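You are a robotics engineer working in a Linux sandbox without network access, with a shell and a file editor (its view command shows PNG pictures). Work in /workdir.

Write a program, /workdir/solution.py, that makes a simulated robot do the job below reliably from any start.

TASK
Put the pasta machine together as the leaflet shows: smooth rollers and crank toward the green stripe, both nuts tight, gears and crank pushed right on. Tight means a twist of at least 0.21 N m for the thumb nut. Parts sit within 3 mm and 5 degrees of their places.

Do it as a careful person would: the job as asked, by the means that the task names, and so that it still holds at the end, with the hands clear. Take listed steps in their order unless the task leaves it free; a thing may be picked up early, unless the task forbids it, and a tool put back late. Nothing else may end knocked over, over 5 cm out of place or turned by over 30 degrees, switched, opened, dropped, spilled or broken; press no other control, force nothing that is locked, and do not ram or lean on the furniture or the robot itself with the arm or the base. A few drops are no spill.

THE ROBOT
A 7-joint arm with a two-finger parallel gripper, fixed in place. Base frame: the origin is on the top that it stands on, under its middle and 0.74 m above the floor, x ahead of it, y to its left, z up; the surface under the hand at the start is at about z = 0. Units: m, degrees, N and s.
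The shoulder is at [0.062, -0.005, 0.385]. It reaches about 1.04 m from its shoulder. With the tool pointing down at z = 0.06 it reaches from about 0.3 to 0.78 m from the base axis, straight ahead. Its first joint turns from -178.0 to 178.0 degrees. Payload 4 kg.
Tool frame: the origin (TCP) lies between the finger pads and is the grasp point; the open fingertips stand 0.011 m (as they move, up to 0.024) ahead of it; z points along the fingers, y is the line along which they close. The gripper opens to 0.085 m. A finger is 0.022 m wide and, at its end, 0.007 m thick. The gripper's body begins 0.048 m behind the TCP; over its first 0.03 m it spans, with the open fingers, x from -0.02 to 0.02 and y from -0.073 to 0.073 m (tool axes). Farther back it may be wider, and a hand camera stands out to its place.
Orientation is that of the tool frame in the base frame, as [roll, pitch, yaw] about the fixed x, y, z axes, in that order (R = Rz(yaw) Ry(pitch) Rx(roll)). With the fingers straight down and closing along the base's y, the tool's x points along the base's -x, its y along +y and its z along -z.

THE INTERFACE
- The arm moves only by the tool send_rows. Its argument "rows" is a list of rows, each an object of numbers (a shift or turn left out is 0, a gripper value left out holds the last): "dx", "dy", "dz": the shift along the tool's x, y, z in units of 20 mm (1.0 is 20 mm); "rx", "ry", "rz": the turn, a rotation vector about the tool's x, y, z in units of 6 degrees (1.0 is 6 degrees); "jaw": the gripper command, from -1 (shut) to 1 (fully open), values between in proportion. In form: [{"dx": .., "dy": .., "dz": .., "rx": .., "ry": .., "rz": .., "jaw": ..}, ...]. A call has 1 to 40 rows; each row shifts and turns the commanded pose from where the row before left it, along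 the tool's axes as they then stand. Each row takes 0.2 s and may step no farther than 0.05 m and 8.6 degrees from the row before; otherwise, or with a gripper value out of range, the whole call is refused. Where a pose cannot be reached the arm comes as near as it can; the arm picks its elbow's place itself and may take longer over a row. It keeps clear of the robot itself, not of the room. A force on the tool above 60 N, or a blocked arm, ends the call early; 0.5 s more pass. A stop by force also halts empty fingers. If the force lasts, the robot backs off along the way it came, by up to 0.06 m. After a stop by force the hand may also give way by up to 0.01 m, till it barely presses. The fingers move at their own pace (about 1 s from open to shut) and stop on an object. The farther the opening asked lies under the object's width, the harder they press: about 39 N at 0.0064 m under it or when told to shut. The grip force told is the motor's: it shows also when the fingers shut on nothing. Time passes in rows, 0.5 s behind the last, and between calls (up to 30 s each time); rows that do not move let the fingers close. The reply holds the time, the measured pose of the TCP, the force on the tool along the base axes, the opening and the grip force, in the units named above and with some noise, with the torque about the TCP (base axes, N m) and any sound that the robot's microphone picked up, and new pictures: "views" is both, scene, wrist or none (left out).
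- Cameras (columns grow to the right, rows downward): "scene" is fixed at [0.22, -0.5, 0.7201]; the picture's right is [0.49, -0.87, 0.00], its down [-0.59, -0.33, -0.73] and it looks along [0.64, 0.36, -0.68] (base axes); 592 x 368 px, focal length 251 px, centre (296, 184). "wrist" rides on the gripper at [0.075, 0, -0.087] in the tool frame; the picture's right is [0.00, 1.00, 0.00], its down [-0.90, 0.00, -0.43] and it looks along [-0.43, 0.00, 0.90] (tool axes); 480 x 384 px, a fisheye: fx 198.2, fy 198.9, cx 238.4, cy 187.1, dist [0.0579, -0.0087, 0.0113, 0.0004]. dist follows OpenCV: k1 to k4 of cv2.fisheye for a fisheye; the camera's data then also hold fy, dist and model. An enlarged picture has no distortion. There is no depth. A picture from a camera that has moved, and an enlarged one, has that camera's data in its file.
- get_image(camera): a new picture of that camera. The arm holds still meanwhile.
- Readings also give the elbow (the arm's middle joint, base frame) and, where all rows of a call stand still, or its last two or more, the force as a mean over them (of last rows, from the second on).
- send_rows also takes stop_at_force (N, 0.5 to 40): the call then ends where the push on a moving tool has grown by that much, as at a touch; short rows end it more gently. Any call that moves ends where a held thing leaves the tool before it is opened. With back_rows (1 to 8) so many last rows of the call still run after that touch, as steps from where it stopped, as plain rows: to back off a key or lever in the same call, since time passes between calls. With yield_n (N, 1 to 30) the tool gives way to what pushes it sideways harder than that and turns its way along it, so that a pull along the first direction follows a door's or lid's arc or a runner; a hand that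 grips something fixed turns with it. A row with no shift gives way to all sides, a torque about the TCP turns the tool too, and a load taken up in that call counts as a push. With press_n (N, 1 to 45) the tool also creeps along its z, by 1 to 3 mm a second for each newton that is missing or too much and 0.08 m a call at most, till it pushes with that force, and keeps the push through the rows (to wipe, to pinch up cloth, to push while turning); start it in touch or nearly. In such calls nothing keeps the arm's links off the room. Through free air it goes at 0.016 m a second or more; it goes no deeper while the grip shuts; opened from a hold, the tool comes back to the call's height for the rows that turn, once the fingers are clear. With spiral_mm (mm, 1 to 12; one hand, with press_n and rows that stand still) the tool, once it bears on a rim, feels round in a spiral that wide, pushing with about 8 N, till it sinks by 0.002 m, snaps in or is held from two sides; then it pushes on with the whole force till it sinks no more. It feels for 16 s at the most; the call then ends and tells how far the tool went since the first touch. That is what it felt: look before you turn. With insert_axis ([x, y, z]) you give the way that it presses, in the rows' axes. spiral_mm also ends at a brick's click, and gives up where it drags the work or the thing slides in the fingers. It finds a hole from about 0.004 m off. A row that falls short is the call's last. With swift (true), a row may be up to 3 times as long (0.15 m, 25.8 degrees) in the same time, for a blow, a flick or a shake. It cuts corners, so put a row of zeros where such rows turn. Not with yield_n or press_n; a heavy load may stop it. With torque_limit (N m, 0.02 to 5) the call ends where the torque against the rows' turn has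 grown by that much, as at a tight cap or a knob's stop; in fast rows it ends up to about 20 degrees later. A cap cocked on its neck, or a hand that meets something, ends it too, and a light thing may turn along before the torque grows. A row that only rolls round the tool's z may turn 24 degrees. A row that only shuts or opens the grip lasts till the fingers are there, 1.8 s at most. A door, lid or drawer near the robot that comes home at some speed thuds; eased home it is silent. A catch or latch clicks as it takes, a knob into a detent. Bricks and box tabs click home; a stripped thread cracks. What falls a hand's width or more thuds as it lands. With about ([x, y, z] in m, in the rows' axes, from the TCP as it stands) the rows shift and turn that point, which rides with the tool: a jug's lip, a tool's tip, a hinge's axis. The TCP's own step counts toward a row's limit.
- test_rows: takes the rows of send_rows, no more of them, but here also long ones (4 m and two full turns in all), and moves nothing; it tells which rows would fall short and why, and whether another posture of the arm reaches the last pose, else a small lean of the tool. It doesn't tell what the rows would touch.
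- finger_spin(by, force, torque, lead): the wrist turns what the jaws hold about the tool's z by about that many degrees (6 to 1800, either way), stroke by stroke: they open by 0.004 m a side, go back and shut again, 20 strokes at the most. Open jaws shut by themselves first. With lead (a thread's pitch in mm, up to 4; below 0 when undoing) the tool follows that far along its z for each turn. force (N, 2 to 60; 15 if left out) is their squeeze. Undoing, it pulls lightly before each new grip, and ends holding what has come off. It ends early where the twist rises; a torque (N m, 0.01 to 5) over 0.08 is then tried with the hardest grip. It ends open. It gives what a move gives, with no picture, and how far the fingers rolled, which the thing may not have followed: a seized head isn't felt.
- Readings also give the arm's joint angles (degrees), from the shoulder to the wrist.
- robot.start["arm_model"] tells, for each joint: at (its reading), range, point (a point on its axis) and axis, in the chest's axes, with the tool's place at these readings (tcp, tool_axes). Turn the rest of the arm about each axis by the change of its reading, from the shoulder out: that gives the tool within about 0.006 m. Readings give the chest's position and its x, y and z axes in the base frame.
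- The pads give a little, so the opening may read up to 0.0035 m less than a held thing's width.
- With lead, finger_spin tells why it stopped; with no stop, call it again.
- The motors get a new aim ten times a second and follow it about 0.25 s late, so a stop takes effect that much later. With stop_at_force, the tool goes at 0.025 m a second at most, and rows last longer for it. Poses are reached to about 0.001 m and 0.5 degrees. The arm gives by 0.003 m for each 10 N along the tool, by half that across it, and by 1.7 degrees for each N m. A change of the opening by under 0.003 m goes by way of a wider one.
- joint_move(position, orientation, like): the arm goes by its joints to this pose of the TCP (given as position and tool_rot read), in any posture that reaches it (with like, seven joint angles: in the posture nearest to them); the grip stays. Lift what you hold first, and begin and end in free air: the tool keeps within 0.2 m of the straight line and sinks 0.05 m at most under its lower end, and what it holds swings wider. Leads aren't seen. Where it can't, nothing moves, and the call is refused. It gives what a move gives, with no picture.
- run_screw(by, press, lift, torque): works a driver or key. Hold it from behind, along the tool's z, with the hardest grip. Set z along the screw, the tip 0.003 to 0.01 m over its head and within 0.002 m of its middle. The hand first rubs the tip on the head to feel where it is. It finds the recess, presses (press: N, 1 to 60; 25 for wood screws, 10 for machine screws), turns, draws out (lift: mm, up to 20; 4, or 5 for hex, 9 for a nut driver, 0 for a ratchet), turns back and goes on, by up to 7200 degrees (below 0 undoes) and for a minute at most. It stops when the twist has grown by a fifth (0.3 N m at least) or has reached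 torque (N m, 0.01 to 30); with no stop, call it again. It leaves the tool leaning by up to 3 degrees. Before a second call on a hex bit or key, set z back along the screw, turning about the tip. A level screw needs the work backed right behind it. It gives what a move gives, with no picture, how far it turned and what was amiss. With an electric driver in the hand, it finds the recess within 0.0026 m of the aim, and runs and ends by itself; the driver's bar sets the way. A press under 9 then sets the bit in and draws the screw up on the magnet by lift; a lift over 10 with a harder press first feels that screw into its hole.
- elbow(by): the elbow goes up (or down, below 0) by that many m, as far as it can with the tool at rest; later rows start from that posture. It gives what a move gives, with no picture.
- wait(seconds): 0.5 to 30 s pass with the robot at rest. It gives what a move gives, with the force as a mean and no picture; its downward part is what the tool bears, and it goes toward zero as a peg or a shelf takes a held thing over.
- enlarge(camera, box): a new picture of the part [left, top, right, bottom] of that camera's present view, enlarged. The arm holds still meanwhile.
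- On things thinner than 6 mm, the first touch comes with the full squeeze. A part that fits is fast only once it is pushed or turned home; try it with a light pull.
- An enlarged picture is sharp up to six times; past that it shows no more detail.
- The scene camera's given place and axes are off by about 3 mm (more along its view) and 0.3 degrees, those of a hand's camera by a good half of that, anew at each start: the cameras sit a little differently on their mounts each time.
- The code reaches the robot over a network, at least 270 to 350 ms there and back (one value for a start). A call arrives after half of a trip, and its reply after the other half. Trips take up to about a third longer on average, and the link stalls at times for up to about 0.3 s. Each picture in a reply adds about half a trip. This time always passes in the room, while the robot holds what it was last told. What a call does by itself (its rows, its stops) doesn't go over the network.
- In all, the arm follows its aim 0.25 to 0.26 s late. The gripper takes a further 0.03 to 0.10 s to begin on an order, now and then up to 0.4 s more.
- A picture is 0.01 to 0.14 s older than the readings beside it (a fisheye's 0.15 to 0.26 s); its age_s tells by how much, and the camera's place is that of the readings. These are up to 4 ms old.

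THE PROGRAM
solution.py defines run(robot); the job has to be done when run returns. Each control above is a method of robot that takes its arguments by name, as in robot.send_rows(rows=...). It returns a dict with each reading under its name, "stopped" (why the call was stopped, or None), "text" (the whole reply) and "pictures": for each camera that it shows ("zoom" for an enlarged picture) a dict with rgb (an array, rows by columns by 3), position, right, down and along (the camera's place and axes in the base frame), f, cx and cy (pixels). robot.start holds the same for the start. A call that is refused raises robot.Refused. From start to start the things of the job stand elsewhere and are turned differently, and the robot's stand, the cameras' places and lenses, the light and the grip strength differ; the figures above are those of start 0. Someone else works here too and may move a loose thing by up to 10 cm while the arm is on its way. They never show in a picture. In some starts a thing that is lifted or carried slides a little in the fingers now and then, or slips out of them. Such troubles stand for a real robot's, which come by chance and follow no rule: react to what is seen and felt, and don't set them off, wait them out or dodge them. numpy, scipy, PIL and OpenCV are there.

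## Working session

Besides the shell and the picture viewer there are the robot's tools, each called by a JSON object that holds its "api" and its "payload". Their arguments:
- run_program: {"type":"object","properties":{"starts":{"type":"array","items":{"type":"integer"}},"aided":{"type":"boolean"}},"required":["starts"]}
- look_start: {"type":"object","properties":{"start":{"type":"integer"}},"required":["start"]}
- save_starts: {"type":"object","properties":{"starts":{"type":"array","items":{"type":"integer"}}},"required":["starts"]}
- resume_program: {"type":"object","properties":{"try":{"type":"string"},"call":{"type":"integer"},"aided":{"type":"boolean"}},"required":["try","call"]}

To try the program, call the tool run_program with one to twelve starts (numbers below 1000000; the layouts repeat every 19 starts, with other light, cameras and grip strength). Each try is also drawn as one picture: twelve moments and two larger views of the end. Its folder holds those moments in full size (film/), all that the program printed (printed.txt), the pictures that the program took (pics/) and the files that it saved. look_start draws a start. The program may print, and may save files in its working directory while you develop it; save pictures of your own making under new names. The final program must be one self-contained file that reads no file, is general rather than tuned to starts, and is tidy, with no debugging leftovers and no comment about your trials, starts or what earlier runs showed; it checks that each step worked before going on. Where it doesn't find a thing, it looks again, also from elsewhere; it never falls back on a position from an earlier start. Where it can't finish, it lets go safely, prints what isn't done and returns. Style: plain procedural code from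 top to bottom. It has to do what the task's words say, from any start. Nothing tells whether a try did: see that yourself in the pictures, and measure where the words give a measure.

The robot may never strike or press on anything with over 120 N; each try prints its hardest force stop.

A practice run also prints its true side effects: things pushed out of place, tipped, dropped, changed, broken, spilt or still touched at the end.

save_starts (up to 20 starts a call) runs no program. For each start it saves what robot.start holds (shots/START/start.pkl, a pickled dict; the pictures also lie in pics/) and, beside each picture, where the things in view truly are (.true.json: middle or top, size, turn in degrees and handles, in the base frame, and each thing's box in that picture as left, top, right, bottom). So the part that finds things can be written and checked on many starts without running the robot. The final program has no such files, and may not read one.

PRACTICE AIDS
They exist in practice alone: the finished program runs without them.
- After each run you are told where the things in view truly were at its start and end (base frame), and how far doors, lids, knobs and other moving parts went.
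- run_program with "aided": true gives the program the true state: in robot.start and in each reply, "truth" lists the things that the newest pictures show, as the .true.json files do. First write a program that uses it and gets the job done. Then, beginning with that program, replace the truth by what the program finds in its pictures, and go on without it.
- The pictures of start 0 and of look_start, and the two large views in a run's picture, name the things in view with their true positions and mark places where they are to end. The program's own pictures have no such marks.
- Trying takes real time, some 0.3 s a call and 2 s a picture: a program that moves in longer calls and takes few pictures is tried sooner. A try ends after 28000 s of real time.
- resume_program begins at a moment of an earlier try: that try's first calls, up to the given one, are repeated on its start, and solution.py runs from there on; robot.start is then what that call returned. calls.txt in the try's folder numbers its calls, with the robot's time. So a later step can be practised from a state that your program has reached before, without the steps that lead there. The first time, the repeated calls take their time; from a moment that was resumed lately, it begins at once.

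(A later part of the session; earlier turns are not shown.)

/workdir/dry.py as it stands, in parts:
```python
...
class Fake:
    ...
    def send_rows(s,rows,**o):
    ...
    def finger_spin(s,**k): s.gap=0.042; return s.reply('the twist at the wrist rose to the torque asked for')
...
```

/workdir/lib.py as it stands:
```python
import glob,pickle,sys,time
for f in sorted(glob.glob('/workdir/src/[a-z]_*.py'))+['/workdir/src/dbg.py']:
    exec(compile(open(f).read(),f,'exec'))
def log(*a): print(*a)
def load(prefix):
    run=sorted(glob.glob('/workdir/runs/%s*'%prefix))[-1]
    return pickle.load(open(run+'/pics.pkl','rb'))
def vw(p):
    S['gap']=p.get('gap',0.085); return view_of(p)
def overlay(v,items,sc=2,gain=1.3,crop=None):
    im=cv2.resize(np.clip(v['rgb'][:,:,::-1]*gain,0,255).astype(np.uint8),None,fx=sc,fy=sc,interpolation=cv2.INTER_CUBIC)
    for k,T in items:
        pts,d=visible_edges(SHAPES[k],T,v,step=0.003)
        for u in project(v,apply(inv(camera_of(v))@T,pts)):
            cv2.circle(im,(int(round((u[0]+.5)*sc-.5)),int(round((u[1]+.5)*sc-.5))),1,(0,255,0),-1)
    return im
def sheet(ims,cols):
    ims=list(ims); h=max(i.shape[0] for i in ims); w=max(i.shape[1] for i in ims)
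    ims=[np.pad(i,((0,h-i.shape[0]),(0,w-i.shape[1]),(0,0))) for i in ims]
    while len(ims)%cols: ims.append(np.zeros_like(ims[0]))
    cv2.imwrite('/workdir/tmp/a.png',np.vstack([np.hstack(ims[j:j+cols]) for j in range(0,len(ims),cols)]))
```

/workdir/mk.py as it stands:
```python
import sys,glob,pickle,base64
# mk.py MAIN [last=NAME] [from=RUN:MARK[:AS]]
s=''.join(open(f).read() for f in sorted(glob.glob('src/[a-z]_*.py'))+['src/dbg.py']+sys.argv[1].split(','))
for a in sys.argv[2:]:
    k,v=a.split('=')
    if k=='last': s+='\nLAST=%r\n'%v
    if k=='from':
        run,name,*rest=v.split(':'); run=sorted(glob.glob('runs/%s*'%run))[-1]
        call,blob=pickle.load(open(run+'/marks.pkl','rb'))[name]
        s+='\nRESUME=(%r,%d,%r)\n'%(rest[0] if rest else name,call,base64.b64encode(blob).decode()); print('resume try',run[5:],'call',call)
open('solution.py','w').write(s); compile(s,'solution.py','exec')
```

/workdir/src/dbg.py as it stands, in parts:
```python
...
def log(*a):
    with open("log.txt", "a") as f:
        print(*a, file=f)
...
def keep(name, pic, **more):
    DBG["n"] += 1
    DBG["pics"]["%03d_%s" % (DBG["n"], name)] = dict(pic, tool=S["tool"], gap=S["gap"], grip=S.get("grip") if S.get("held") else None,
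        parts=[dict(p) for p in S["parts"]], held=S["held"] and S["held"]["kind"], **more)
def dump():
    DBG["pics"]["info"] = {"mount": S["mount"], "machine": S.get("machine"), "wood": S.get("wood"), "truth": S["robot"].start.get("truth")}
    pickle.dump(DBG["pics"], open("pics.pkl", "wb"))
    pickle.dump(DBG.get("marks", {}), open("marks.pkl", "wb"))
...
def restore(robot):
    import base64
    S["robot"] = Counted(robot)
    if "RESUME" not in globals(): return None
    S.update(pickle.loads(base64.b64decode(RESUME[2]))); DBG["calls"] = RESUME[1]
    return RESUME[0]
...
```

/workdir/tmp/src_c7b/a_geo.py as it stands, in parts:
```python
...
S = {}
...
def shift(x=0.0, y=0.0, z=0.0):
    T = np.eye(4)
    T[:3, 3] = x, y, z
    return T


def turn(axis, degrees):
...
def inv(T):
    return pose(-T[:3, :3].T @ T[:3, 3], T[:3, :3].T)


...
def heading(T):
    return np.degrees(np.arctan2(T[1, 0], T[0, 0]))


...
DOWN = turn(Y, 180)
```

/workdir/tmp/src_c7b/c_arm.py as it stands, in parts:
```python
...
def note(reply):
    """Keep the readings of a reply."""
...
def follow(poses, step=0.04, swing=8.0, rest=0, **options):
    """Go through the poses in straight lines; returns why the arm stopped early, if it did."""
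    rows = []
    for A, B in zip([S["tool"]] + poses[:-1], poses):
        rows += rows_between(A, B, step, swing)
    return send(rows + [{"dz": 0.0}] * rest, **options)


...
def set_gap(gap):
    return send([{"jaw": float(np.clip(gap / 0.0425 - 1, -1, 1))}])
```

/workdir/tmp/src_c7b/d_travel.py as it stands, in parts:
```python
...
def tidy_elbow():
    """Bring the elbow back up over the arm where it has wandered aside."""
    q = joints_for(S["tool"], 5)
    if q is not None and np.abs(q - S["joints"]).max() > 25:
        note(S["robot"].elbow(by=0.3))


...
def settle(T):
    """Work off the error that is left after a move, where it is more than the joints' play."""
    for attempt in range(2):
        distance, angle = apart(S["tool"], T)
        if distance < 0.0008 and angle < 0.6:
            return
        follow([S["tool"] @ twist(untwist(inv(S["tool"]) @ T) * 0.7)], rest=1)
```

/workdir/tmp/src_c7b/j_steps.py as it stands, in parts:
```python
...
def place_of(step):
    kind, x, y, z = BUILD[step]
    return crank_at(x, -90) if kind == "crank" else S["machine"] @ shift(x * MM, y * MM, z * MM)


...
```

```bash
cd /workdir; cut -c1-420 runs/024_start30/log.txt | grep -v "^time_s\|^position\|^tool_rot\|^elbow\|^chest\|^joint ang" | head -120; sed -n '/MARK nut1/,/MARK gear1/p' runs/023_start30/log.txt | cut -c1-400 | tail -50
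```

```text
    #388 t1297 (81.1 0.9 182.2 | -0.2 -0.9 -44.6) F [-0.4  0.6 -0.2] M [-0.01  0.01  0.  ] g41.5/0 q 39 52 44 82 -38 61 -168 fingers rolled: 900.0 strokes: 6
   truth [([0.484, 0.039, 0.16], -45.0)]
    #390 t1359 (80.4 0.9 180.9 | -0.5 -0.9 -44.2) F [-0.8  0.4 -0.3] M [ 0.   -0.03  0.  ] g41.9/0 q 40 52 45 82 -39 61 -167 fingers rolled: 720.0 strokes: 5
contact_force: [-0.9, -0.3, -0.3]
mean force: [0.0, -0.15, 0.2]
wrist_torque: [0.02, -0.02, 0.0]
finger_gap: 0.0419
grasp_force: 0.0
fingers rolled: 720.0
strokes: 5
   truth [([0.484, 0.039, 0.16], -45.0)]
    #392 t1361 (80.4 0.9 180.9 | -0.5 -0.9 -44.2) F [-0.4  0.6  0.3] M [-0.03  0.01  0.  ] g27.6/22 q 40 52 45 82 -39 61 -167
    #393 t1362 (80.3 1.0 180.9 | -0.4 -0.9 -49.9) F [ 0.2 -0.1 -0.3] M [ 0.06 -0.11  0.  ] g27.8/22 q 40 52 46 82 -40 62 -172
    #394 t1364 (80.4 0.8 181.0 | -0.2 -0.9 -56.0) F [1.  0.7 0.3] M [ 0.02 -0.04  0.11] g27.8/22 q 43 55 52 82 -45 65 -175
    #395 t1365 (80.1 1.3 181.0 | -0.4 -0.8 -62.1) F [-2.7  0.7  0.1] M [ 0.08 -0.01 -0.01] g27.6/22 q 48 60 65 82 -55 72 -175
    #396 t1367 (80.4 1.0 181.2 | -0.4 -1.0 -68.1) F [-2.4  0.8  1. ] M [ 0.05 -0.09  0.07] g27.6/22 q 51 69 80 82 -67 83 -175
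    #397 t1368 (80.4 0.9 181.4 | -0.4 -1.2 -72.1) F [-1.8  0.8  2.8] M [0.04 0.01 0.09] g28.0/22 q 51 85 105 82 -87 104 -175
    #398 t1370 (80.4 0.9 181.4 | -0.4 -1.1 -72.2) F [-1.6  0.5  3.2] M [ 0.02 -0.05  0.05] g28.0/22 q 51 85 105 82 -87 104 -175 short: row 1 (row 1: joint 7 at its end (1 is at the shoulder); short by 0.0 m and 6.0 degrees)
    #399 t1371 (80.4 0.9 181.4 | -0.4 -1.1 -72.2) F [-1.8  0.8  3.1] M [ 0.02 -0.11  0.01] g28.0/22 q 51 85 105 82 -87 104 -175 short: row 1 (row 1: joint 7 at its end (1 is at the shoulder); short by 0.0 m and 6.0 degrees)
    #400 t1372 (80.4 0.9 181.4 | -0.4 -1.1 -72.2) F [-1.6  0.1  1.4] M [ 0.   -0.08  0.07] g28.0/22 q 51 85 105 82 -87 104 -175 short: row 1 (row 1: joint 7 at its end (1 is at the shoulder); short by 0.0 m and 6.0 degrees)
    #401 t1373 (80.4 0.9 181.3 | -0.4 -1.1 -72.3) F [-1.4  0.7  2.8] M [ 0.04 -0.06  0.05] g28.0/22 q 51 85 105 82 -87 104 -175 short: row 1 (row 1: joint 7 at its end (1 is at the shoulder); short by 0.0 m and 6.0 degrees)
    #402 t1374 (80.4 0.9 181.3 | -0.4 -1.1 -72.3) F [-2.3 -0.   3. ] M [ 0.02 -0.04 -0.02] g28.0/22 q 51 85 105 82 -87 104 -175 short: row 1 (row 1: joint 7 at its end (1 is at the shoulder); short by 0.0 m and 6.0 degrees)
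    #403 t1375 (80.4 0.9 181.3 | -0.4 -1.1 -72.3) F [-0.7  0.4  3.2] M [-0.01 -0.01  0.04] g28.0/22 q 51 85 105 82 -87 104 -175 short: row 1 (row 1: joint 7 at its end (1 is at the shoulder); short by 0.0 m and 6.0 degrees)
    #404 t1376 (80.4 0.9 181.3 | -0.4 -1.1 -72.3) F [-1.1  0.2  2.8] M [ 0.04 -0.02  0.05] g28.0/21 q 51 85 105 82 -87 104 -175 short: row 1 (row 1: joint 7 at its end (1 is at the shoulder); short by 0.0 m and 6.0 degrees)
    #405 t1377 (80.5 1.6 180.3 | -0.4 -1.1 -72.3) F [ 0.4 -0.6 -0.2] M [-0.06 -0.03 -0.03] g36.3/0 q 51 85 105 82 -87 104 -175
    #406 t1379 (80.8 0.2 181.6 | 0.0 -0.9 -44.4) F [ 0.6 -1.1 -0.9] M [-0.03  0.03  0.01] g36.3/0 q 52 80 97 82 -81 97 -148
   truth [([0.484, 0.039, 0.16], -45.0)]
    #408 t1380 (80.8 0.2 181.4 | -0.1 -0.9 -44.1) F [-0.9  1.3  0.7] M [-0.    0.06  0.05] g27.6/22 q 52 80 97 82 -81 97 -147
    #409 t1382 (80.9 0.1 181.4 | -0.1 -0.9 -50.1) F [ 0.9 -0.8  0.2] M [-0.05  0.01  0.12] g28.2/22 q 52 80 97 82 -82 98 -153
    #410 t1384 (80.7 0.3 181.3 | -0.3 -0.8 -56.2) F [-3.7  0.6  0.2] M [-0.01  0.1   0.07] g28.2/21 q 52 80 97 82 -81 98 -160
    #411 t1385 (80.8 -0.4 181.4 | -0.0 -1.2 -62.2) F [-2.3 -2.7  0. ] M [ 0.01 -0.01  0.01] g27.3/21 q 52 80 97 82 -81 97 -165
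    #412 t1386 (80.6 -0.1 181.3 | -0.2 -0.7 -68.2) F [-3.9 -0.4  0.3] M [-0.01 -0.06  0.16] g27.3/22 q 51 81 98 82 -82 98 -172
    #413 t1388 (80.5 0.2 181.4 | 0.0 -1.1 -72.4) F [-3.5 -2.6 -0.6] M [-0.05  0.02  0.06] g28.1/22 q 50 87 107 82 -89 107 -175
    #414 t1389 (80.5 0.2 181.4 | 0.0 -1.1 -72.5) F [-3.7 -2.4  0.4] M [-0.02  0.02  0.17] g28.1/22 q 50 87 107 82 -89 107 -175 short: row 1 (row 1: joint 7 at its end (1 is at the shoulder); short by 0.0 m and 6.0 degrees)
    #415 t1390 (80.5 0.2 181.4 | 0.0 -1.1 -72.6) F [-3.2 -2.1  0.4] M [-0.13  0.12  0.14] g28.1/22 q 50 87 107 82 -89 107 -175 short: row 1 (row 1: joint 7 at its end (1 is at the shoulder); short by 0.0 m and 6.0 degrees)
    #416 t1391 (80.5 0.2 181.4 | 0.0 -1.1 -72.6) F [-2.4 -2.3  0.3] M [-0.09  0.19  0.14] g28.1/22 q 50 87 107 82 -89 107 -175 short: row 1 (row 1: joint 7 at its end (1 is at the shoulder); short by 0.001 m and 6.0 degrees)
    #417 t1393 (80.5 0.2 181.4 | 0.0 -1.1 -72.6) F [-3.5 -2.2  0.5] M [-0.04  0.05  0.04] g28.1/22 q 50 87 107 82 -89 107 -175 short: row 1 (row 1: joint 7 at its end (1 is at the shoulder); short by 0.0 m and 6.0 degrees)
    #418 t1394 (80.4 0.3 181.4 | 0.0 -1.1 -72.6) F [-2.8 -2.4  0.3] M [-0.02  0.05  0.15] g28.1/22 q 50 87 107 82 -89 107 -175 short: row 1 (row 1: joint 7 at its end (1 is at the shoulder); short by 0.001 m and 6.0 degrees)
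    #419 t1395 (80.4 0.3 181.4 | 0.0 -1.1 -72.6) F [-3.2 -2.1  0.6] M [-0.04 -0.05  0.06] g28.1/22 q 50 87 107 82 -89 107 -175 short: row 1 (row 1: joint 7 at its end (1 is at the shoulder); short by 0.0 m and 6.0 degrees)
    #420 t1396 (80.4 0.3 181.4 | 0.0 -1.1 -72.6) F [-2.7 -2.6 -0.9] M [-0.05  0.08 -0.02] g28.1/22 q 50 87 107 82 -89 107 -175 short: row 1 (row 1: joint 7 at its end (1 is at the shoulder); short by 0.0 m and 6.0 degrees)
    #421 t1397 (81.8 1.3 181.1 | 0.0 -1.1 -72.6) F [ 0.4 -0.1  0.2] M [-0.04 -0.01  0.02] g35.9/0 q 51 87 107 82 -89 107 -176
    #422 t1399 (80.6 0.4 181.6 | 0.4 -0.9 -44.5) F [-1.2  0.9  1.3] M [-0.01 -0.01  0.02] g35.9/0 q 51 80 97 82 -81 97 -147
   truth [([0.484, 0.039, 0.16], -45.0)]
    #424 t1417 (75.5 2.8 181.5 | 1.1 1.5 135.9) F [ 0.  -0.3 -0.1] M [0.03 0.01 0.04] g0.0/14 q 50 63 71 84 -60 74 26 fingers rolled: 0.0 strokes: 0 stopped: the grip shut on nothing
contact_force: [0.2, -0.2, -0.1]
mean force: [0.24, -0.07, -0.01]
wrist_torque: [0.01, 0.03, 0.04]
finger_gap: 0.0
grasp_force: 13.7
fingers rolled: 0.0
strokes: 0
stopped: the grip shut on nothing
   truth [([0.493, 0.046, 0.16], -53.0)]
    #426 t1420 (75.5 2.8 181.5 | 1.1 1.5 135.9) F [-0.4  0.3 -0.2] M [-0.01  0.04 -0.01] g0.0/14 q 50 63 71 84 -60 74 26 fingers rolled: 0.0 strokes: 0 stopped: the jaws are shut, and hold nothing
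contact_force: [-0.5, -0.1, -0.2]
mean force: [-0.01, -0.05, -0.15]
wrist_torque: [-0.03, 0.02, -0.01]
finger_gap: 0.0
grasp_force: 13.7
fingers rolled: 0.0
strokes: 0
stopped: the jaws are shut, and hold nothing
   truth [([0.493, 0.046, 0.16], -53.0)]
    #428 t1422 (75.6 2.7 181.6 | 1.1 1.5 135.9) F [ 0.4 -0.1 -0.2] M [-0.01  0.02 -0.01] g0.0/14 q 50 63 71 84 -60 74 26
    #429 t1423 (75.6 2.8 181.5 | 1.1 1.5 133.1) F [-0.6  0.8  0.4] M [ 0.01 -0.01 -0.01] g0.0/14 q 50 63 71 84 -60 75 23
    #430 t1425 (75.5 2.8 181.6 | 1.1 1.5 130.1) F [0.1 0.5 0.1] M [ 0.01  0.03 -0.03] g0.0/13 q 50 63 72 84 -60 75 20
    #431 t1426 (75.3 2.8 181.3 | 0.9 1.7 126.9) F [ 0.1 -0.3 -0.4] M [0.02 0.01 0.03] g0.0/14 q 50 63 72 84 -60 75 18
    #432 t1427 (75.3 2.8 181.2 | 0.9 1.7 124.1) F [0.3 0.  0.4] M [0.04 0.04 0.02] g0.0/14 q 50 64 72 84 -61 75 15
    #433 t1429 (75.4 3.0 181.7 | 0.6 1.8 120.9) F [-0.9 -0.4  0.3] M [-0.01  0.01  0.02] g0.0/14 q 51 64 72 84 -61 75 12
    #434 t1430 (75.1 2.3 181.8 | 0.6 1.8 117.8) F [-0.2 -0.1 -0.2] M [ 0.01 -0.01 -0.02] g0.0/13 q 51 64 74 84 -62 76 9
    #435 t1432 (75.4 3.2 182.0 | 0.6 1.8 114.9) F [0.6 0.1 0.2] M [0.04 0.01 0.03] g0.0/14 q 51 64 74 84 -62 76 6
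    #436 t1433 (75.4 3.2 182.0 | 0.6 1.8 112.2) F [-0.3 -0.1  0.3] M [-0.02  0.01 -0.02] g0.0/14 q 51 65 74 84 -62 77 4
    #437 t1435 (75.4 3.0 182.2 | 0.1 2.0 108.9) F [-0.1 -0.3 -0.6] M [-0.01  0.02 -0.01] g0.0/14 q 51 65 75 84 -63 76 1
    #438 t1436 (75.4 3.0 182.1 | 0.1 2.0 106.1) F [-0.1  0.6 -0.9] M [ 0.    0.   -0.01] g0.0/14 q 51 65 75 84 -63 77 -2
    #439 t1438 (75.5 2.7 182.2 | 0.1 2.0 103.0) F [ 0.4 -0.1 -0.2] M [-0.01 -0.    0.02] g0.0/14 q 51 65 75 84 -63 77 -5
    #440 t1439 (75.5 2.8 182.2 | 0.0 2.0 99.9) F [-0.3 -0.3  0. ] M [ 0.01 -0.01 -0.04] g0.0/14 q 51 66 76 84 -64 78 -8
    #441 t1441 (75.5 2.8 182.2 | 0.0 2.0 99.9) F [-0.1  0.4  0.2] M [-0.    0.03  0.04] g36.0/0 q 51 66 76 84 -64 78 -8
    #442 t1442 (75.0 2.3 182.0 | 0.8 1.4 136.0) F [-0.1  0.2  0.2] M [0. 0. 0.] g36.0/0 q 50 62 70 84 -59 74 26
   truth [([0.493, 0.046, 0.16], -53.0)]
    #444 t1444 (75.0 2.6 181.8 | 0.9 1.4 135.9) F [ 0.1 -0.2 -0.1] M [0.01 0.01 0.  ] g0.0/17 q 50 62 70 84 -59 74 26
    #445 t1449 (75.3 3.2 181.0 | 0.2 1.6 100.1) F [-0.   0.1  0.4] M [0.01 0.   0.  ] g0.0/17 q 51 66 76 84 -63 78 -8
contact_force: [-0.1, 0.1, 0.4]
wrist_torque: [0.01, 0.01, 0.0]
finger_gap: 0.0
grasp_force: 17.3
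joints allow a turn about the tool's z of: [170.0, -270.0]
    #446 t1454 (75.2 2.8 181.4 | -1.2 1.5 63.8) F [-0.3  0.3  0. ] M [0.02 0.01 0.01] g0.0/18 q 52 68 80 84 -67 81 -42
contact_force: [-0.4, 0.0, 0.0]
wrist_torque: [0.01, 0.02, 0.01]
finger_gap: 0.0
grasp_force: 17.9
joints allow a turn about the tool's z of: [130.0, -300.0]
    #447 t1459 (75.8 3.2 181.4 | -1.6 0.8 28.1) F [ 0.8  0.4 -0.3] M [-0.02 -0.04  0.02] g0.0/18 q 52 71 84 84 -70 85 -77
contact_force: [0.3, 0.8, -0.3]
wrist_torque: [0.01, -0.04, 0.02]
finger_gap: 0.0
grasp_force: 17.7
joints allow a turn about the tool's z of: [100.0, -340.0]
    #448 t1461 (75.8 3.2 181.4 | -1.6 0.8 28.1) F [-0.4 -0.1  0.4] M [-0.02  0.02 -0.01] g0.0/18 q 52 71 84 84 -70 85 -77
contact_force: [-0.2, -0.4, 0.4]
mean force: [0.05, -0.04, -0.12]
wrist_torque: [-0.03, 0.0, -0.01]
finger_gap: 0.0
grasp_force: 17.9
    #449 t1462 (75.6 3.5 182.1 | -1.6 0.7 28.1) F [-1.1  1.2  2.8] M [-0.01  0.01  0.  ] g38.1/0 q 52 71 84 84 -70 85 -77
   truth [([0.493, 0.046, 0.16], -53.0)]
    #398 t1154 (78.0 -1.4 208.1 | 0.1 -0.3 36.1) F [-0.3  1.  -2. ] M [0.01 0.01 0.01] g27.5/22 q 13 44 -4 78 3 57 -116
  held nut (-0.1 -0.0 -0.2 | -0.0 -0.0 0.0) 0.64 (-0.1 -0.0 -0.3 | -0.0 -1.3 0.0) 0.67
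    #400 t1156 (80.4 -0.3 200.4 | 0.1 -0.3 36.1) F [-0.5  0.6 -0.7] M [-0.01 -0.01 -0.01] g27.5/22 q 13 45 -4 78 3 57 -116
    #401 t1158 (81.1 -0.1 194.9 | 0.1 -0.3 36.1) F [0.3 0.3 0.1] M [ 0.04 -0.01  0.02] g27.5/22 q 14 46 -4 79 3 56 -116 stopped in row 7: FORCE
  in 16.2
  held nut (-0.0 0.0 -0.1 | 0.0 -0.0 0.0) 0.66 (0.4 -0.0 -0.8 | -0.0 -0.5 0.0) 0.71
    #403 t1162 (80.0 0.6 186.2 | -0.0 -0.3 36.1) F [-0.4  0.6  0.4] M [-0.02 -0.01  0.02] g27.5/22 q 14 46 -3 80 2 54 -116 the tool went since the first touch: [-0.0012, -0.0002, -0.0085] stopped in row 10: it sank and bears again, or is held from two sides
    #404 t1164 (80.0 0.6 186.2 | 0.1 -0.3 36.1) F [ 0.4 -0.4 -0.7] M [0.   0.   0.02] g27.5/22 q 14 46 -3 79 2 55 -116 stopped in row 4: FORCE
  in 7.5
  seat nut (0.2 0.8 7.5 | 0.2 -0.1 0.1)
    #405 t1224 (80.4 1.2 183.5 | 0.0 -0.7 -44.3) F [ 0.4  0.1 -0.3] M [-0.01 -0.01  0.01] g41.4/0 q 38 51 41 82 -36 60 -169 fingers rolled: 800.0 strokes: 5
  nut over 4.8 
    #406 t1297 (81.1 0.8 182.3 | -0.2 -0.9 -44.6) F [ 0.8  1.3 -0.2] M [ 0.    0.   -0.03] g41.4/0 q 39 52 44 82 -38 61 -168 fingers rolled: 900.0 strokes: 6
  nut over 3.6 
    #407 t1359 (80.8 0.8 181.2 | -0.5 -0.6 -44.6) F [-1.3 -0.3 -0.4] M [-0.01  0.04  0.  ] g42.0/0 q 40 52 45 81 -39 62 -168 fingers rolled: 720.0 strokes: 5
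  nut over 2.5 
    #408 t1420 (80.0 0.9 181.1 | -0.3 0.4 21.3) F [0.1 0.3 0. ] M [-0.01  0.01  0.  ] g42.0/0 q 32 49 29 80 -25 58 -111 fingers rolled: 474.0 strokes: 5
  nut over 2.4 
    #409 t1484 (80.8 0.8 182.0 | -0.7 0.1 -38.4) F [ 0.2 -0.4 -0.1] M [0.   0.   0.01] g42.0/0 q 39 52 44 80 -37 62 -163 fingers rolled: 601.0 strokes: 6
  nut over 3.3 
    #410 t1558 (79.7 0.9 182.7 | -0.4 0.5 -38.7) F [ 0.2 -0.9 -0.9] M [-0.03 -0.    0.01] g42.0/0 q 38 52 43 80 -37 63 -163 fingers rolled: 721.0 strokes: 6
  nut over 4.0 
    #411 t1560 (79.9 0.9 223.3 | -0.4 0.5 -38.7) F [0.1 0.6 0.2] M [ 0.    0.   -0.05] g42.0/0 q 39 49 45 78 -35 68 -165
DOUBT
MISHAP Trouble('no clear way for the hand') None
TROUBLE Traceback (most recent call last):
  File "solution.py", line 2417, in run
    step()
    ~~~~^^
  File "solution.py", line 2282, in build_step
    raise mishap or Trouble("it would not go right into its place")
  File "solution.py", line 2269, in build_step
    recover(mishap)
    ~~~~~~~^^^^^^^^
  File "solution.py", line 2396, in recover
    _recover(mishap)
    ~~~~~~~~^^^^^^^^
  File "solution.py", line 2259, in recover
    locate_machine()
    ~~~~~~~~~~~~~~^^
  File "solution.py", line 927, in locate_machine
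    if "machine" in S and calibrate():
                          ~~~~~~~~~^^
  File "solution.py", line 909, in calibrate
    travel(flat(*T[:2, 3], azimuth + swing - 180, 0.24) @ DOWN @ shift(x=-0.03))
    ~~~~~~^^^^^^^^^^^^^^^^^^^^^^^^^^^^^^^^^^^^^^^^^^^^^^^^^^^^^^^^^^^^^^^^^^^^^^
  File "solution.py", line 530, in travel
    raise Trouble("no clear way for the hand")
<run_path>.Trouble: no clear way for the hand
```

```bash
cd /workdir; for r in runs/019* runs/023*; do echo "$r: $(grep -h 'fingers rolled\|nut over' $r/log.txt | grep -v 'nut over' | sed 's/.* g\([0-9.]*\/[0-9]*\) q/q/; s/fingers rolled: /R/; s/strokes: /s/; s/stopped: //' | awk '{printf "%s ", $4; for(i=9;i<=NF;i++) printf "%s ",$i; printf "| "}' | sed 's/the twist rose to the torque asked/TQ/g' | cut -c1-400) grip $(grep -o 'g27.[0-9]/[0-9]*' $r/log.txt | tail -3 | head -1)"; done; grep -h "fingers rolled" runs/*/log.txt | grep -o "stopped: .*" | sed 's/[0-9.]\+/N/g' | sort | uniq -c
```

```text
runs/019_start19:  grip g27.7/30
runs/019_start20:  grip 
runs/019_start21:  grip 
runs/019_start26: 50 R1030.0 s6 | 50 R900.0 s6 | 11 R244.0 s4 the twist at the wrist rose to the torque asked for | 60 R900.0 s6 | 61 R900.0 s6 | 21 R363.0 s5 the twist at the wrist rose to the torque asked for |  grip g27.7/0
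runs/019_start29:  grip 
runs/019_start33: 50 R880.0 s6 | 49 R900.0 s6 | 6 R409.0 s5 the twist at the wrist rose to the torque asked for | 59 R890.0 s6 | 61 R900.0 s6 | 27 R386.0 s6 the twist at the wrist rose to the torque asked for |  grip g27.7/0
runs/023_start22: 46 R790.0 s5 | 48 R720.0 s5 | 24 R667.0 s6 the twist at the wrist rose to the torque asked for | 60 R900.0 s6 | 60 R900.0 s6 | 23 R387.0 s5 the twist at the wrist rose to the torque asked for |  grip g27.5/0
runs/023_start23: 51 R980.0 s6 | 49 R710.0 s5 | 22 R475.0 s5 the twist at the wrist rose to the torque asked for | 60 R900.0 s6 | 61 R720.0 s5 | 23 R542.0 s6 the twist at the wrist rose to the torque asked for |  grip g27.8/0
runs/023_start24: 56 R810.0 s6 | 56 R900.0 s6 | -16 R625.0 s9 the twist at the wrist rose to the torque asked for | 44 R800.0 s5 | 44 R900.0 s6 | -3 R626.0 s8 the twist at the wrist rose to the torque asked for |  grip g27.8/0
runs/023_start25: 48 R880.0 s6 | 48 R900.0 s6 | 7 R412.0 s6 the twist at the wrist rose to the torque asked for | 13 R21.0 s2 the twist at the wrist rose to the torque asked for | 36 R446.0 s6 the twist at the wrist rose to the torque asked for | 7 R240.0 s4 the twist at the wrist rose to the torque asked for | -16 R1.0 s2 the twist at the wrist rose to the torque asked for | 59 R890.0 s6 | 58 R900.0 s6 | 18 R372.0 grip g27.9/0
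runs/023_start27: 50 R920.0 s6 | 50 R900.0 s6 | 7 R361.0 s5 the twist at the wrist rose to the torque asked for | 56 R890.0 s6 | 58 R900.0 s6 | 20 R373.0 s5 the twist at the wrist rose to the torque asked for |  grip g27.8/0
runs/023_start28: 41 R900.0 s6 | 42 R900.0 s6 | 17 R676.0 s8 | 36 R797.0 s7 | 8 R232.0 s4 the twist at the wrist rose to the torque asked for | 52 R890.0 s6 | 53 R900.0 s6 | 52 R720.0 s5 | 20 R608.0 s6 | 49 R651.0 s7 | 5 R243.0 s5 the twist at the wrist rose to the torque asked for |  grip g27.3/21
runs/023_start30: 56 R810.0 s6 | 58 R900.0 s6 | 32 R620.0 s6 | 44 R403.0 s5 the twist at the wrist rose to the torque asked for | 41 R800.0 s5 | 44 R900.0 s6 | 45 R720.0 s5 | 29 R474.0 s5 | 44 R601.0 s6 | 43 R721.0 s6 |  grip g27.5/22
runs/023_start31:  grip 
runs/023_start34: 54 R890.0 s6 | 55 R900.0 s6 | 19 R373.0 s5 the twist at the wrist rose to the torque asked for | 64 R900.0 s6 | 64 R720.0 s5 | 28 R552.0 s6 the twist at the wrist rose to the torque asked for |  grip 
runs/023_start35:  grip g27.7/34
runs/023_start36: 58 R980.0 s6 | 57 R890.0 s6 | 29 R295.0 s5 the twist at the wrist rose to the torque asked for | 43 R830.0 s6 | 42 R900.0 s6 | -30 R600.0 s8 the twist at the wrist rose to the torque asked for |  grip g27.5/31
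runs/023_start37: 55 R810.0 s6 | 58 R900.0 s6 | 30 R464.0 s5 the twist at the wrist rose to the torque asked for | 43 R1010.0 s6 | 43 R900.0 s6 | 5 R244.0 s4 the twist at the wrist rose to the torque asked for |  grip g27.9/39
      1 stopped: it turns too hard, or the strokes slip, at about N N m
      1 stopped: the grip shut on nothing
      1 stopped: the jaws are shut, and hold nothing
     28 stopped: the twist at the wrist rose to the torque asked for
```

```bash
cd /workdir; sed -n '/MARK nut1/,/MARK nut2/p' runs/023_start25/log.txt | grep -A30 "seat nut" | cut -c1-250 | head -24;  sed -n '/MARK nut1/,/MARK gear1/p' runs/023_start28/log.txt | grep  "seat nut\|rolled\|nut over" | cut -c1-200; ls runs/023_start25; grep -h "nut" runs/023_start25/*.txt | grep -v "^ \|^=" | head -10 | cut -c1-300
```

```text
  seat nut (-0.4 0.2 8.3 | 0.0 0.1 -0.1)
    #290 t722 (-79.2 0.1 185.8 | -0.6 -0.1 -160.3) F [ 0.1 -0.3  0.3] M [-0.03 -0.01  0.01] g41.7/0 q 9 53 48 81 -40 64 -160 fingers rolled: 880.0 strokes: 6
  nut over 6.6 
    #291 t794 (-79.2 0.3 184.6 | 0.0 -0.1 -160.2) F [ 0.1 -0.4  0.4] M [-0.05  0.02  0.03] g41.7/0 q 9 53 48 81 -42 64 -159 fingers rolled: 900.0 strokes: 6
  nut over 5.4 
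    #292 t854 (-78.4 0.3 183.6 | 0.4 0.4 12.2) F [ 0.4  0.2 -1.2] M [-0.01  0.04  0.01] g41.9/0 q -12 46 7 80 -5 54 -13 fingers rolled: 412.0 strokes: 6 stopped: the twist at the wrist rose to the torque asked for
  nut over 4.4 the twist at the wrist rose to the torque asked for
    #293 t866 (-78.3 -0.0 183.6 | 0.1 0.2 -11.2) F [ 0.8 -0.1 -0.4] M [-0.01  0.04  0.01] g42.4/0 q -9 46 13 80 -11 55 -32 fingers rolled: 21.0 strokes: 2 stopped: the twist at the wrist rose to the torque asked for
  nut over 4.4 the twist at the wrist rose to the torque asked for
    #294 t926 (-79.2 0.4 183.5 | -0.5 0.1 -103.1) F [-0.6 -0.6 -1. ] M [-0.03 -0.03  0.02] g41.8/0 q 4 50 36 81 -31 59 -110 fingers rolled: 446.0 strokes: 6 stopped: the twist at the wrist rose to the torque asked for
  nut over 4.3 the twist at the wrist rose to the torque asked for
    #295 t966 (-79.0 0.4 184.2 | -0.0 0.8 10.2) F [-0.2  0.4  0. ] M [-0.02  0.02 -0.04] g41.9/0 q -12 46 7 81 -6 53 -14 fingers rolled: 240.0 strokes: 4 stopped: the twist at the wrist rose to the torque asked for
  nut over 5.0 the twist at the wrist rose to the torque asked for
    #296 t968 (-76.4 -0.1 224.8 | -0.0 0.8 10.2) F [-0.4  0.2  0.1] M [-0.   -0.01  0.  ] g41.9/0 q -12 42 7 79 -5 58 -15
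DOUBT
    #297 t972 (-7.3 -29.3 239.9 | -0.1 -0.2 -101.5) F [-0.1 -0.3  0.3] M [-0.03  0.03 -0.02] g41.9/0 q 12 40 36 88 -26 61 -116
    #298 t974 (-7.3 -29.3 239.8 | -0.1 -0.2 -101.5) F [ 0.4 -0.3  0.2] M [ 0.01  0.02 -0.01] g85.4/0 q 12 40 36 88 -26 61 -116
    #302 t977 (-7.6 -29.3 240.0 | -0.1 -0.2 -101.5) F [ 0.6 -0.  -0.9] M [-0.04 -0.01  0.01] g85.4/0 q 1 37 16 87 -12 57 -128 short: row 1
    #303 t983 (29.2 -6.1 239.6 | 0.2 -0.1 -11.5) F [-0.2  0.8  0.2] M [0.   0.03 0.02] g85.4/0 q -14 32 -8 96 5 53 -52
    #304 t984 (29.2 -6.0 239.5 | 0.2 -0.1 -11.5) F [ 0.1 -0.4  0.1] M [ 0.01 -0.   -0.01] g85.4/0 q -14 32 -8 96 5 53 -52
    #308 t990 (5.2 29.6 240.1 | 0.1 0.0 78.5) F [-1.1 -0.1  0.4] M [-0.   -0.01  0.02] g85.4/0 q -34 36 -32 95 22 55 28
    #309 t990 (5.2 29.6 240.3 | 0.1 0.0 78.5) F [-0.4 -0.4  0. ] M [ 0.01  0.01 -0.01] g85.4/0 q -34 36 -32 95 22 55 28
    #313 t994 (5.2 29.7 239.9 | 0.1 0.0 78.5) F [0.3 0.6 0.2] M [0.   0.   0.03] g85.4/0 q -18 32 -5 96 4 52 44 short: row 1
    #314 t1000 (-29.2 5.5 239.5 | 0.0 -0.0 168.6) F [-0.4 -0.7 -0.2] M [-0.01  0.03  0.  ] g85.4/0 q -31 40 -29 86 21 59 120
  seat nut (0.3 0.0 8.1 | -0.0 0.0 -0.2)
    #259 t644 (-80.7 0.1 185.6 | 0.3 -0.3 -162.5) F [-0.1  0.4  0.1] M [ 0.02 -0.02  0.02] g41.7/0 q 55 52 41 79 -36 62 -170 fingers rolled: 900.0 strokes: 6
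  nut over 5.8 
    #260 t717 (-80.4 -0.0 183.4 | -0.2 -0.3 -162.9) F [-0.3  0.1  0.2] M [-0.01  0.   -0.02] g41.7/0 q 56 52 42 79 -36 62 -171 fingers rolled: 900.0 strokes: 6
  nut over 3.6 
    #261 t798 (-79.9 -0.2 183.0 | -0.5 0.8 -58.4) F [-0.6 -0.1  1. ] M [-0.01  0.03 -0.02] g41.8/0 q 43 47 17 79 -14 55 -82 fingers rolled: 676.0 strokes: 8
  nut over 3.2 
    #262 t880 (-79.6 0.1 182.9 | -1.3 0.1 -135.0) F [ 0.1 -0.  -0.2] M [-0.02  0.01  0.01] g41.8/0 q 53 50 36 79 -30 60 -148 fingers rolled: 797.0 strokes: 7
  nut over 3.1 
    #263 t923 (-80.9 -0.0 183.2 | 0.4 1.3 -25.6) F [0.3 0.9 0.2] M [-0.01  0.04 -0.03] g42.5/0 q 39 47 8 78 -6 55 -55 fingers rolled: 232.0 strokes: 4 stopped: the twist at the wrist rose to the torqu
  nut over 3.4 the twist at the wrist rose to the torque asked for
  seat nut (0.9 0.2 9.3 | -0.2 0.1 0.3)
    #279 t1016 (80.0 0.4 186.7 | 0.5 -0.2 -169.9) F [-0.  -0.1  1. ] M [-0.01  0.04  0.04] g42.1/0 q 79 43 52 107 -43 52 -175 fingers rolled: 890.0 strokes: 6
  nut over 6.3 
    #280 t1088 (80.0 0.2 183.4 | 0.0 -0.8 -169.9) F [-0.1  0.  -0.1] M [0.   0.01 0.05] g42.1/0 q 79 43 53 107 -44 52 -175 fingers rolled: 900.0 strokes: 6
  nut over 3.0 
    #281 t1154 (81.0 0.2 182.5 | -0.2 -0.6 -169.8) F [-0.  -0.5 -0.3] M [ 0.03 -0.02 -0.03] g42.1/0 q 79 43 52 107 -43 52 -176 fingers rolled: 720.0 strokes: 5
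  nut over 2.1 
    #282 t1227 (79.6 0.8 182.0 | -0.3 0.4 -57.0) F [0.3 0.4 0.6] M [-0.01  0.02  0.05] g41.5/0 q 59 35 20 106 -17 42 -87 fingers rolled: 608.0 strokes: 6
  nut over 1.6 
    #283 t1290 (80.2 0.6 182.8 | -0.4 -0.5 -167.2) F [-0.3  1.  -0.3] M [ 0.    0.04 -0.02] g42.4/0 q 78 42 49 107 -40 50 -176 fingers rolled: 651.0 strokes: 7
  nut over 2.4 
    #284 t1339 (79.9 0.3 182.6 | -0.3 0.3 -8.6) F [-0.5 -0.5  0.2] M [-0.03 -0.03  0.  ] g42.7/0 q 49 34 5 106 -5 40 -50 fingers rolled: 243.0 strokes: 5 stopped: the twist at the wrist rose to the to
  nut over 2.2 the twist at the wrist rose to the torque asked for
calls.txt
film
film.png
log.txt
marks.pkl
pics
pics.pkl
printed.txt
solution.py
plan nut (-154.5 -19.7 0.0 | 0.0 0.0 0.0) None
stage nut ('(-2.6 0.0 27.2 | 0.0 -10.0 0.0)', '(220.0 -140.0 0.0 | 0.0 0.0 0.0)')
plan nut (166.7 -26.2 0.0 | 0.0 0.0 0.0) None
stage nut ('(1.5 -2.1 27.2 | 0.0 -10.0 126.0)', '(320.0 -160.0 0.0 | 0.0 0.0 0.0)')
plan nut (219.1 -140.2 0.0 | 0.0 0.0 -0.0) ('(-0.0 0.0 27.0 | 0.0 -0.0 0.0)', '(-80.0 -0.0 153.0 | 0.0 0.0 0.0)')
plan nut (319.1 -159.5 0.0 | 0.0 0.0 0.1) ('(-0.0 0.0 27.0 | 0.0 -0.0 0.0)', '(80.0 0.0 153.0 | 0.0 0.0 0.0)')
doubt nut1
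```

```bash
cd /workdir; cat > x5.py <<'EOF'
def run(robot):
    S.update(parts=[], held=None, mount=np.zeros(6))
    restore(robot); note(robot.start)
    R = S["robot"]
    seat = place_of(11)
    def nut():
        r = R.enlarge(camera="wrist", box=[200, 180, 280, 244]); keep("nut", r["pictures"]["zoom"])
    def over(yaw, z=0.0273):
        return seat @ shift(z=z) @ turn(Z, yaw) @ DOWN
    def to(yaw):
        set_gap(0.045)
        follow([over(yaw)], swing=8, rest=1); settle(over(yaw))
    def stroke(limit, step, n):
        set_gap(0)
        r = note(R.send_rows(rows=[{"rz": step / 6}] * n, torque_limit=limit))
        r = note(R.wait(seconds=0.5))
    try:
        nut()
        r = note(R.finger_spin(by=1800, force=20, torque=0.25, lead=1.25)); nut()
        log(r["text"].split("\n")[-1])
        y0 = heading(inv(seat) @ S["tool"] @ inv(DOWN)); y = y0 + (30 - S["joints"][6])
        log("yaw", y0, y)
        mid = y0 + (y - y0) / 2
        set_gap(0.045); follow([over(mid), over(y)], swing=8); tidy_elbow()
        for limit, step, n in ((0.22, 2, 30), (0.25, 2, 30), (0.28, 2, 30), (0.25, 6, 10), (0.28, 6, 10), (0.32, 6, 10), (0.28, 15, 4), (0.34, 15, 4), (0.25, 0.5, 40)):
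            to(y); nut()
            log("try", limit, step)
            stroke(limit, step, n)
        to(y); nut()
        for tq in (0.25, 0.27):
            r = note(R.finger_spin(by=360, force=20, torque=tq, lead=1.25)); nut()
    finally:
        dump()
EOF
python3 mk.py x5.py from=023_start30:nut2
```

```text
resume try 023_start30 call 388
```

{"api": "resume_program", "payload": {"try": "023_start30", "call": 406, "aided": true}}

```text
start 30: the program ran to its end; ended at 1587 s after 73 calls; force stops 0; side effects: none; picture: runs/025_start30/film.png
truly, at the start (base frame, m): side frame middle [0.408, -0.075, 0.062], turned 46.0 degrees; bearing bar middle [0.388, 0.139, 0.011], turned -2.0 degrees; side frame middle [0.668, 0.203, 0.062], turned 48.0 degrees; bearing bar middle [0.696, 0.313, 0.011], turned -133.0 degrees; pasta chute middle [0.241, -0.088, 0.031], turned 61.0 degrees; smooth roller middle [0.496, -0.234, 0.012], turned -54.0 degrees; roller gear middle [0.618, -0.113, 0.007], turned -79.0 degrees; smooth roller middle [0.436, -0.199, 0.012], turned -44.0 degrees; roller gear middle [0.544, -0.086, 0.007], turned 7.0 degrees; grooved roller middle [0.875, 0.162, 0.012], turned -55.0 degrees; roller gear middle [0.763, 0.076, 0.007], turned 35.0 degrees; grooved roller middle [0.822, 0.196, 0.012], turned -45.0 degrees; roller gear middle [0.691, -0.038, 0.007], turned 13.0 degrees; tie bar middle [0.641, 0.014, 0.005], turned 38.0 degrees; roller crank middle [0.737, 0.392, 0.01], turned 16.0 degrees; thumb nut middle [0.459, -0.039, 0.007], turned 50.0 degrees
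truly, at the end (base frame, m): side frame middle [0.484, 0.038, 0.072], turned 45.0 degrees; bearing bar middle [0.484, 0.038, 0.132], turned -135.0 degrees; side frame middle [0.598, 0.152, 0.072], turned 45.0 degrees; bearing bar middle [0.598, 0.152, 0.132], turned -135.0 degrees; pasta chute middle [0.542, 0.095, 0.041], turned 45.0 degrees; smooth roller middle [0.555, 0.079, 0.115], turned -45.0 degrees; roller gear middle [0.618, -0.113, 0.007], turned -79.0 degrees; smooth roller middle [0.575, 0.062, 0.115], turned 135.0 degrees; roller gear middle [0.544, -0.086, 0.007], turned 7.0 degrees; grooved roller middle [0.509, 0.129, 0.115], turned 135.0 degrees; roller gear middle [0.763, 0.076, 0.007], turned 35.0 degrees; grooved roller middle [0.526, 0.111, 0.115], turned -45.0 degrees; roller gear middle [0.691, -0.038, 0.007], turned 13.0 degrees; tie bar middle [0.541, 0.094, 0.148], turned 45.0 degrees; roller crank middle [0.737, 0.392, 0.01], turned 16.0 degrees; thumb nut middle [0.484, 0.039, 0.16], turned -45.0 degrees
```

```bash
cd /workdir; cut -c1-260 runs/025_start30/log.txt | grep -v "g45\.\|g44\." | sed 's/ F \[.*\] M/ M/'; cat > tmp/n.py <<'EOF'
exec(open('lib.py').read())
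P=load('025'); ims=[]
for n,p in P.items():
    if n=='info': continue
    im=cv2.resize(p['rgb'][:,:,::-1],None,fx=0.6,fy=0.6,interpolation=cv2.INTER_AREA); im=np.ascontiguousarray(im); cv2.putText(im,n,(5,15),0,0.5,(0,255,255),1); ims.append(im)
sheet(ims,5)
EOF
python3 tmp/n.py
```

```text
    #388 t1297 (81.1 0.9 182.2 | -0.2 -0.9 -44.6) M [-0.01  0.01  0.  ] g41.5/0 q 39 52 44 82 -38 61 -168 fingers rolled: 900.0 strokes: 6
    #390 t1370 (79.9 1.1 181.8 | -0.6 -0.5 -24.3) M [ 0.   -0.03  0.  ] g41.5/0 q 38 51 40 82 -35 60 -150 fingers rolled: 700.0 strokes: 6 stopped: the twist at the wrist rose to the torque asked for
stopped: the twist at the wrist rose to the torque asked for
yaw -24.293582997599678 155.60641700240032
try 0.22 2
    #398 t1383 (80.2 0.8 180.8 | -0.1 0.0 155.5) M [-0.05  0.02  0.03] g27.8/22 q 12 47 -6 80 5 54 1
    #399 t1392 (80.4 0.0 181.2 | 0.0 0.4 95.6) M [ 0.04 -0.1   0.03] g27.8/21 q 21 46 10 80 -9 54 -49
    #400 t1394 (80.4 0.0 181.2 | 0.1 0.4 95.5) M [ 0.04 -0.06  0.07] g27.8/22 q 21 46 10 80 -9 54 -49
try 0.25 2
    #405 t1401 (80.3 0.6 180.8 | -0.2 -0.2 155.6) M [ 0.01  0.04 -0.04] g27.5/22 q 12 47 -6 79 5 54 1
    #406 t1406 (80.6 0.3 181.1 | -0.2 -0.2 132.9) M [-0.05 -0.01 -0.04] g27.5/22 q 16 46 0 80 0 54 -17 stopped in row 13: the torque grew by the amount asked
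    #407 t1407 (80.6 0.3 181.1 | -0.2 -0.2 133.1) M [-0.05 -0.05  0.04] g27.5/22 q 16 46 0 80 0 54 -17
try 0.28 2
    #411 t1412 (80.8 0.6 180.3 | -0.1 -0.1 155.4) M [-0.01 -0.03  0.01] g27.6/21 q 12 47 -6 79 5 54 1
    #412 t1422 (80.4 0.3 180.3 | -0.1 0.2 95.6) M [ 0.01 -0.06  0.03] g27.6/21 q 21 46 10 80 -9 54 -48
    #413 t1423 (80.5 0.2 180.4 | -0.1 0.2 95.4) M [-0.01 -0.15 -0.01] g27.6/22 q 21 46 10 80 -9 54 -49
try 0.25 6
    #418 t1430 (80.5 0.5 180.4 | -0.1 -0.2 155.6) M [ 0.01 -0.04  0.06] g27.6/22 q 13 47 -6 79 5 54 1
    #419 t1435 (80.4 -0.2 180.3 | -0.1 0.1 95.4) M [ 0.01  0.   -0.01] g27.6/22 q 21 46 10 80 -9 54 -48
    #420 t1436 (80.4 -0.2 180.3 | -0.1 0.1 95.3) M [-0.02 -0.12 -0.07] g27.6/22 q 21 46 10 80 -9 54 -49
try 0.28 6
    #425 t1443 (80.4 0.7 180.6 | -0.2 -0.1 155.7) M [-0.08  0.04  0.04] g27.5/22 q 12 47 -6 79 5 54 2
    #426 t1448 (80.4 0.3 180.0 | 0.0 -0.1 95.8) M [-0.01 -0.06  0.09] g27.5/21 q 21 46 10 80 -9 54 -48
    #427 t1449 (80.4 0.3 180.0 | -0.1 -0.2 95.7) M [ 0.01  0.14 -0.02] g27.5/22 q 21 46 10 80 -9 54 -48
try 0.32 6
    #432 t1457 (80.8 0.5 180.1 | 0.1 -0.1 155.5) M [-0.07 -0.03  0.01] g27.6/22 q 13 47 -5 79 5 54 1
    #433 t1461 (80.4 -0.6 180.5 | -0.1 0.1 95.7) M [ 0.01 -0.04  0.04] g27.6/22 q 21 46 10 80 -9 54 -48
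    #434 t1462 (80.4 -0.6 180.5 | -0.1 0.1 95.6) M [-0.01 -0.04 -0.06] g27.6/22 q 21 46 10 80 -9 54 -48
try 0.28 15
    #438 t1468 (80.3 0.9 180.8 | 0.0 -0.1 155.8) M [ 0.07  0.01 -0.01] g27.7/22 q 13 47 -5 79 5 54 2
    #439 t1470 (80.6 -1.0 181.5 | -0.0 -0.0 95.7) M [-0.01 -0.02 -0.01] g27.7/22 q 36 51 38 80 -34 61 -31
    #440 t1471 (80.6 -1.0 181.5 | -0.0 -0.1 95.6) M [ 0.   -0.1  -0.08] g27.7/22 q 36 51 38 80 -34 61 -31
try 0.34 15
    #444 t1477 (80.2 0.9 180.9 | 0.2 -0.2 155.6) M [ 0.02 -0.04  0.  ] g27.7/22 q 29 48 24 80 -21 57 20
    #445 t1479 (80.4 -0.4 181.4 | -0.2 -0.2 95.6) M [ 0.04 -0.11  0.03] g27.7/22 q 43 56 55 81 -47 68 -21
    #446 t1481 (80.4 -0.4 181.4 | -0.2 -0.1 95.6) M [ 0.01 -0.04 -0.09] g27.7/22 q 43 56 55 81 -47 67 -22
try 0.25 0.5
    #451 t1488 (80.2 0.8 179.9 | 0.1 0.0 155.7) M [0.04 0.04 0.01] g27.5/21 q 38 51 41 81 -36 61 31
    #452 t1497 (80.1 0.9 179.8 | -0.2 -0.1 135.8) M [0.02 0.04 0.1 ] g27.5/22 q 40 53 46 81 -40 63 14
    #453 t1499 (80.1 0.7 179.8 | -0.2 -0.1 135.7) M [ 0.09 -0.02  0.03] g27.5/22 q 40 53 46 81 -40 63 14
    #458 t1541 (80.0 1.0 180.4 | -0.1 -0.3 -30.3) M [0.   0.   0.01] g41.6/0 q 40 53 46 81 -40 63 -152 fingers rolled: 360.0 strokes: 5
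    #460 t1587 (80.1 1.1 180.8 | -0.2 -0.4 -29.2) M [-0.01  0.02 -0.02] g41.6/0 q 38 51 41 81 -36 60 -154 fingers rolled: 360.0 strokes: 5
```

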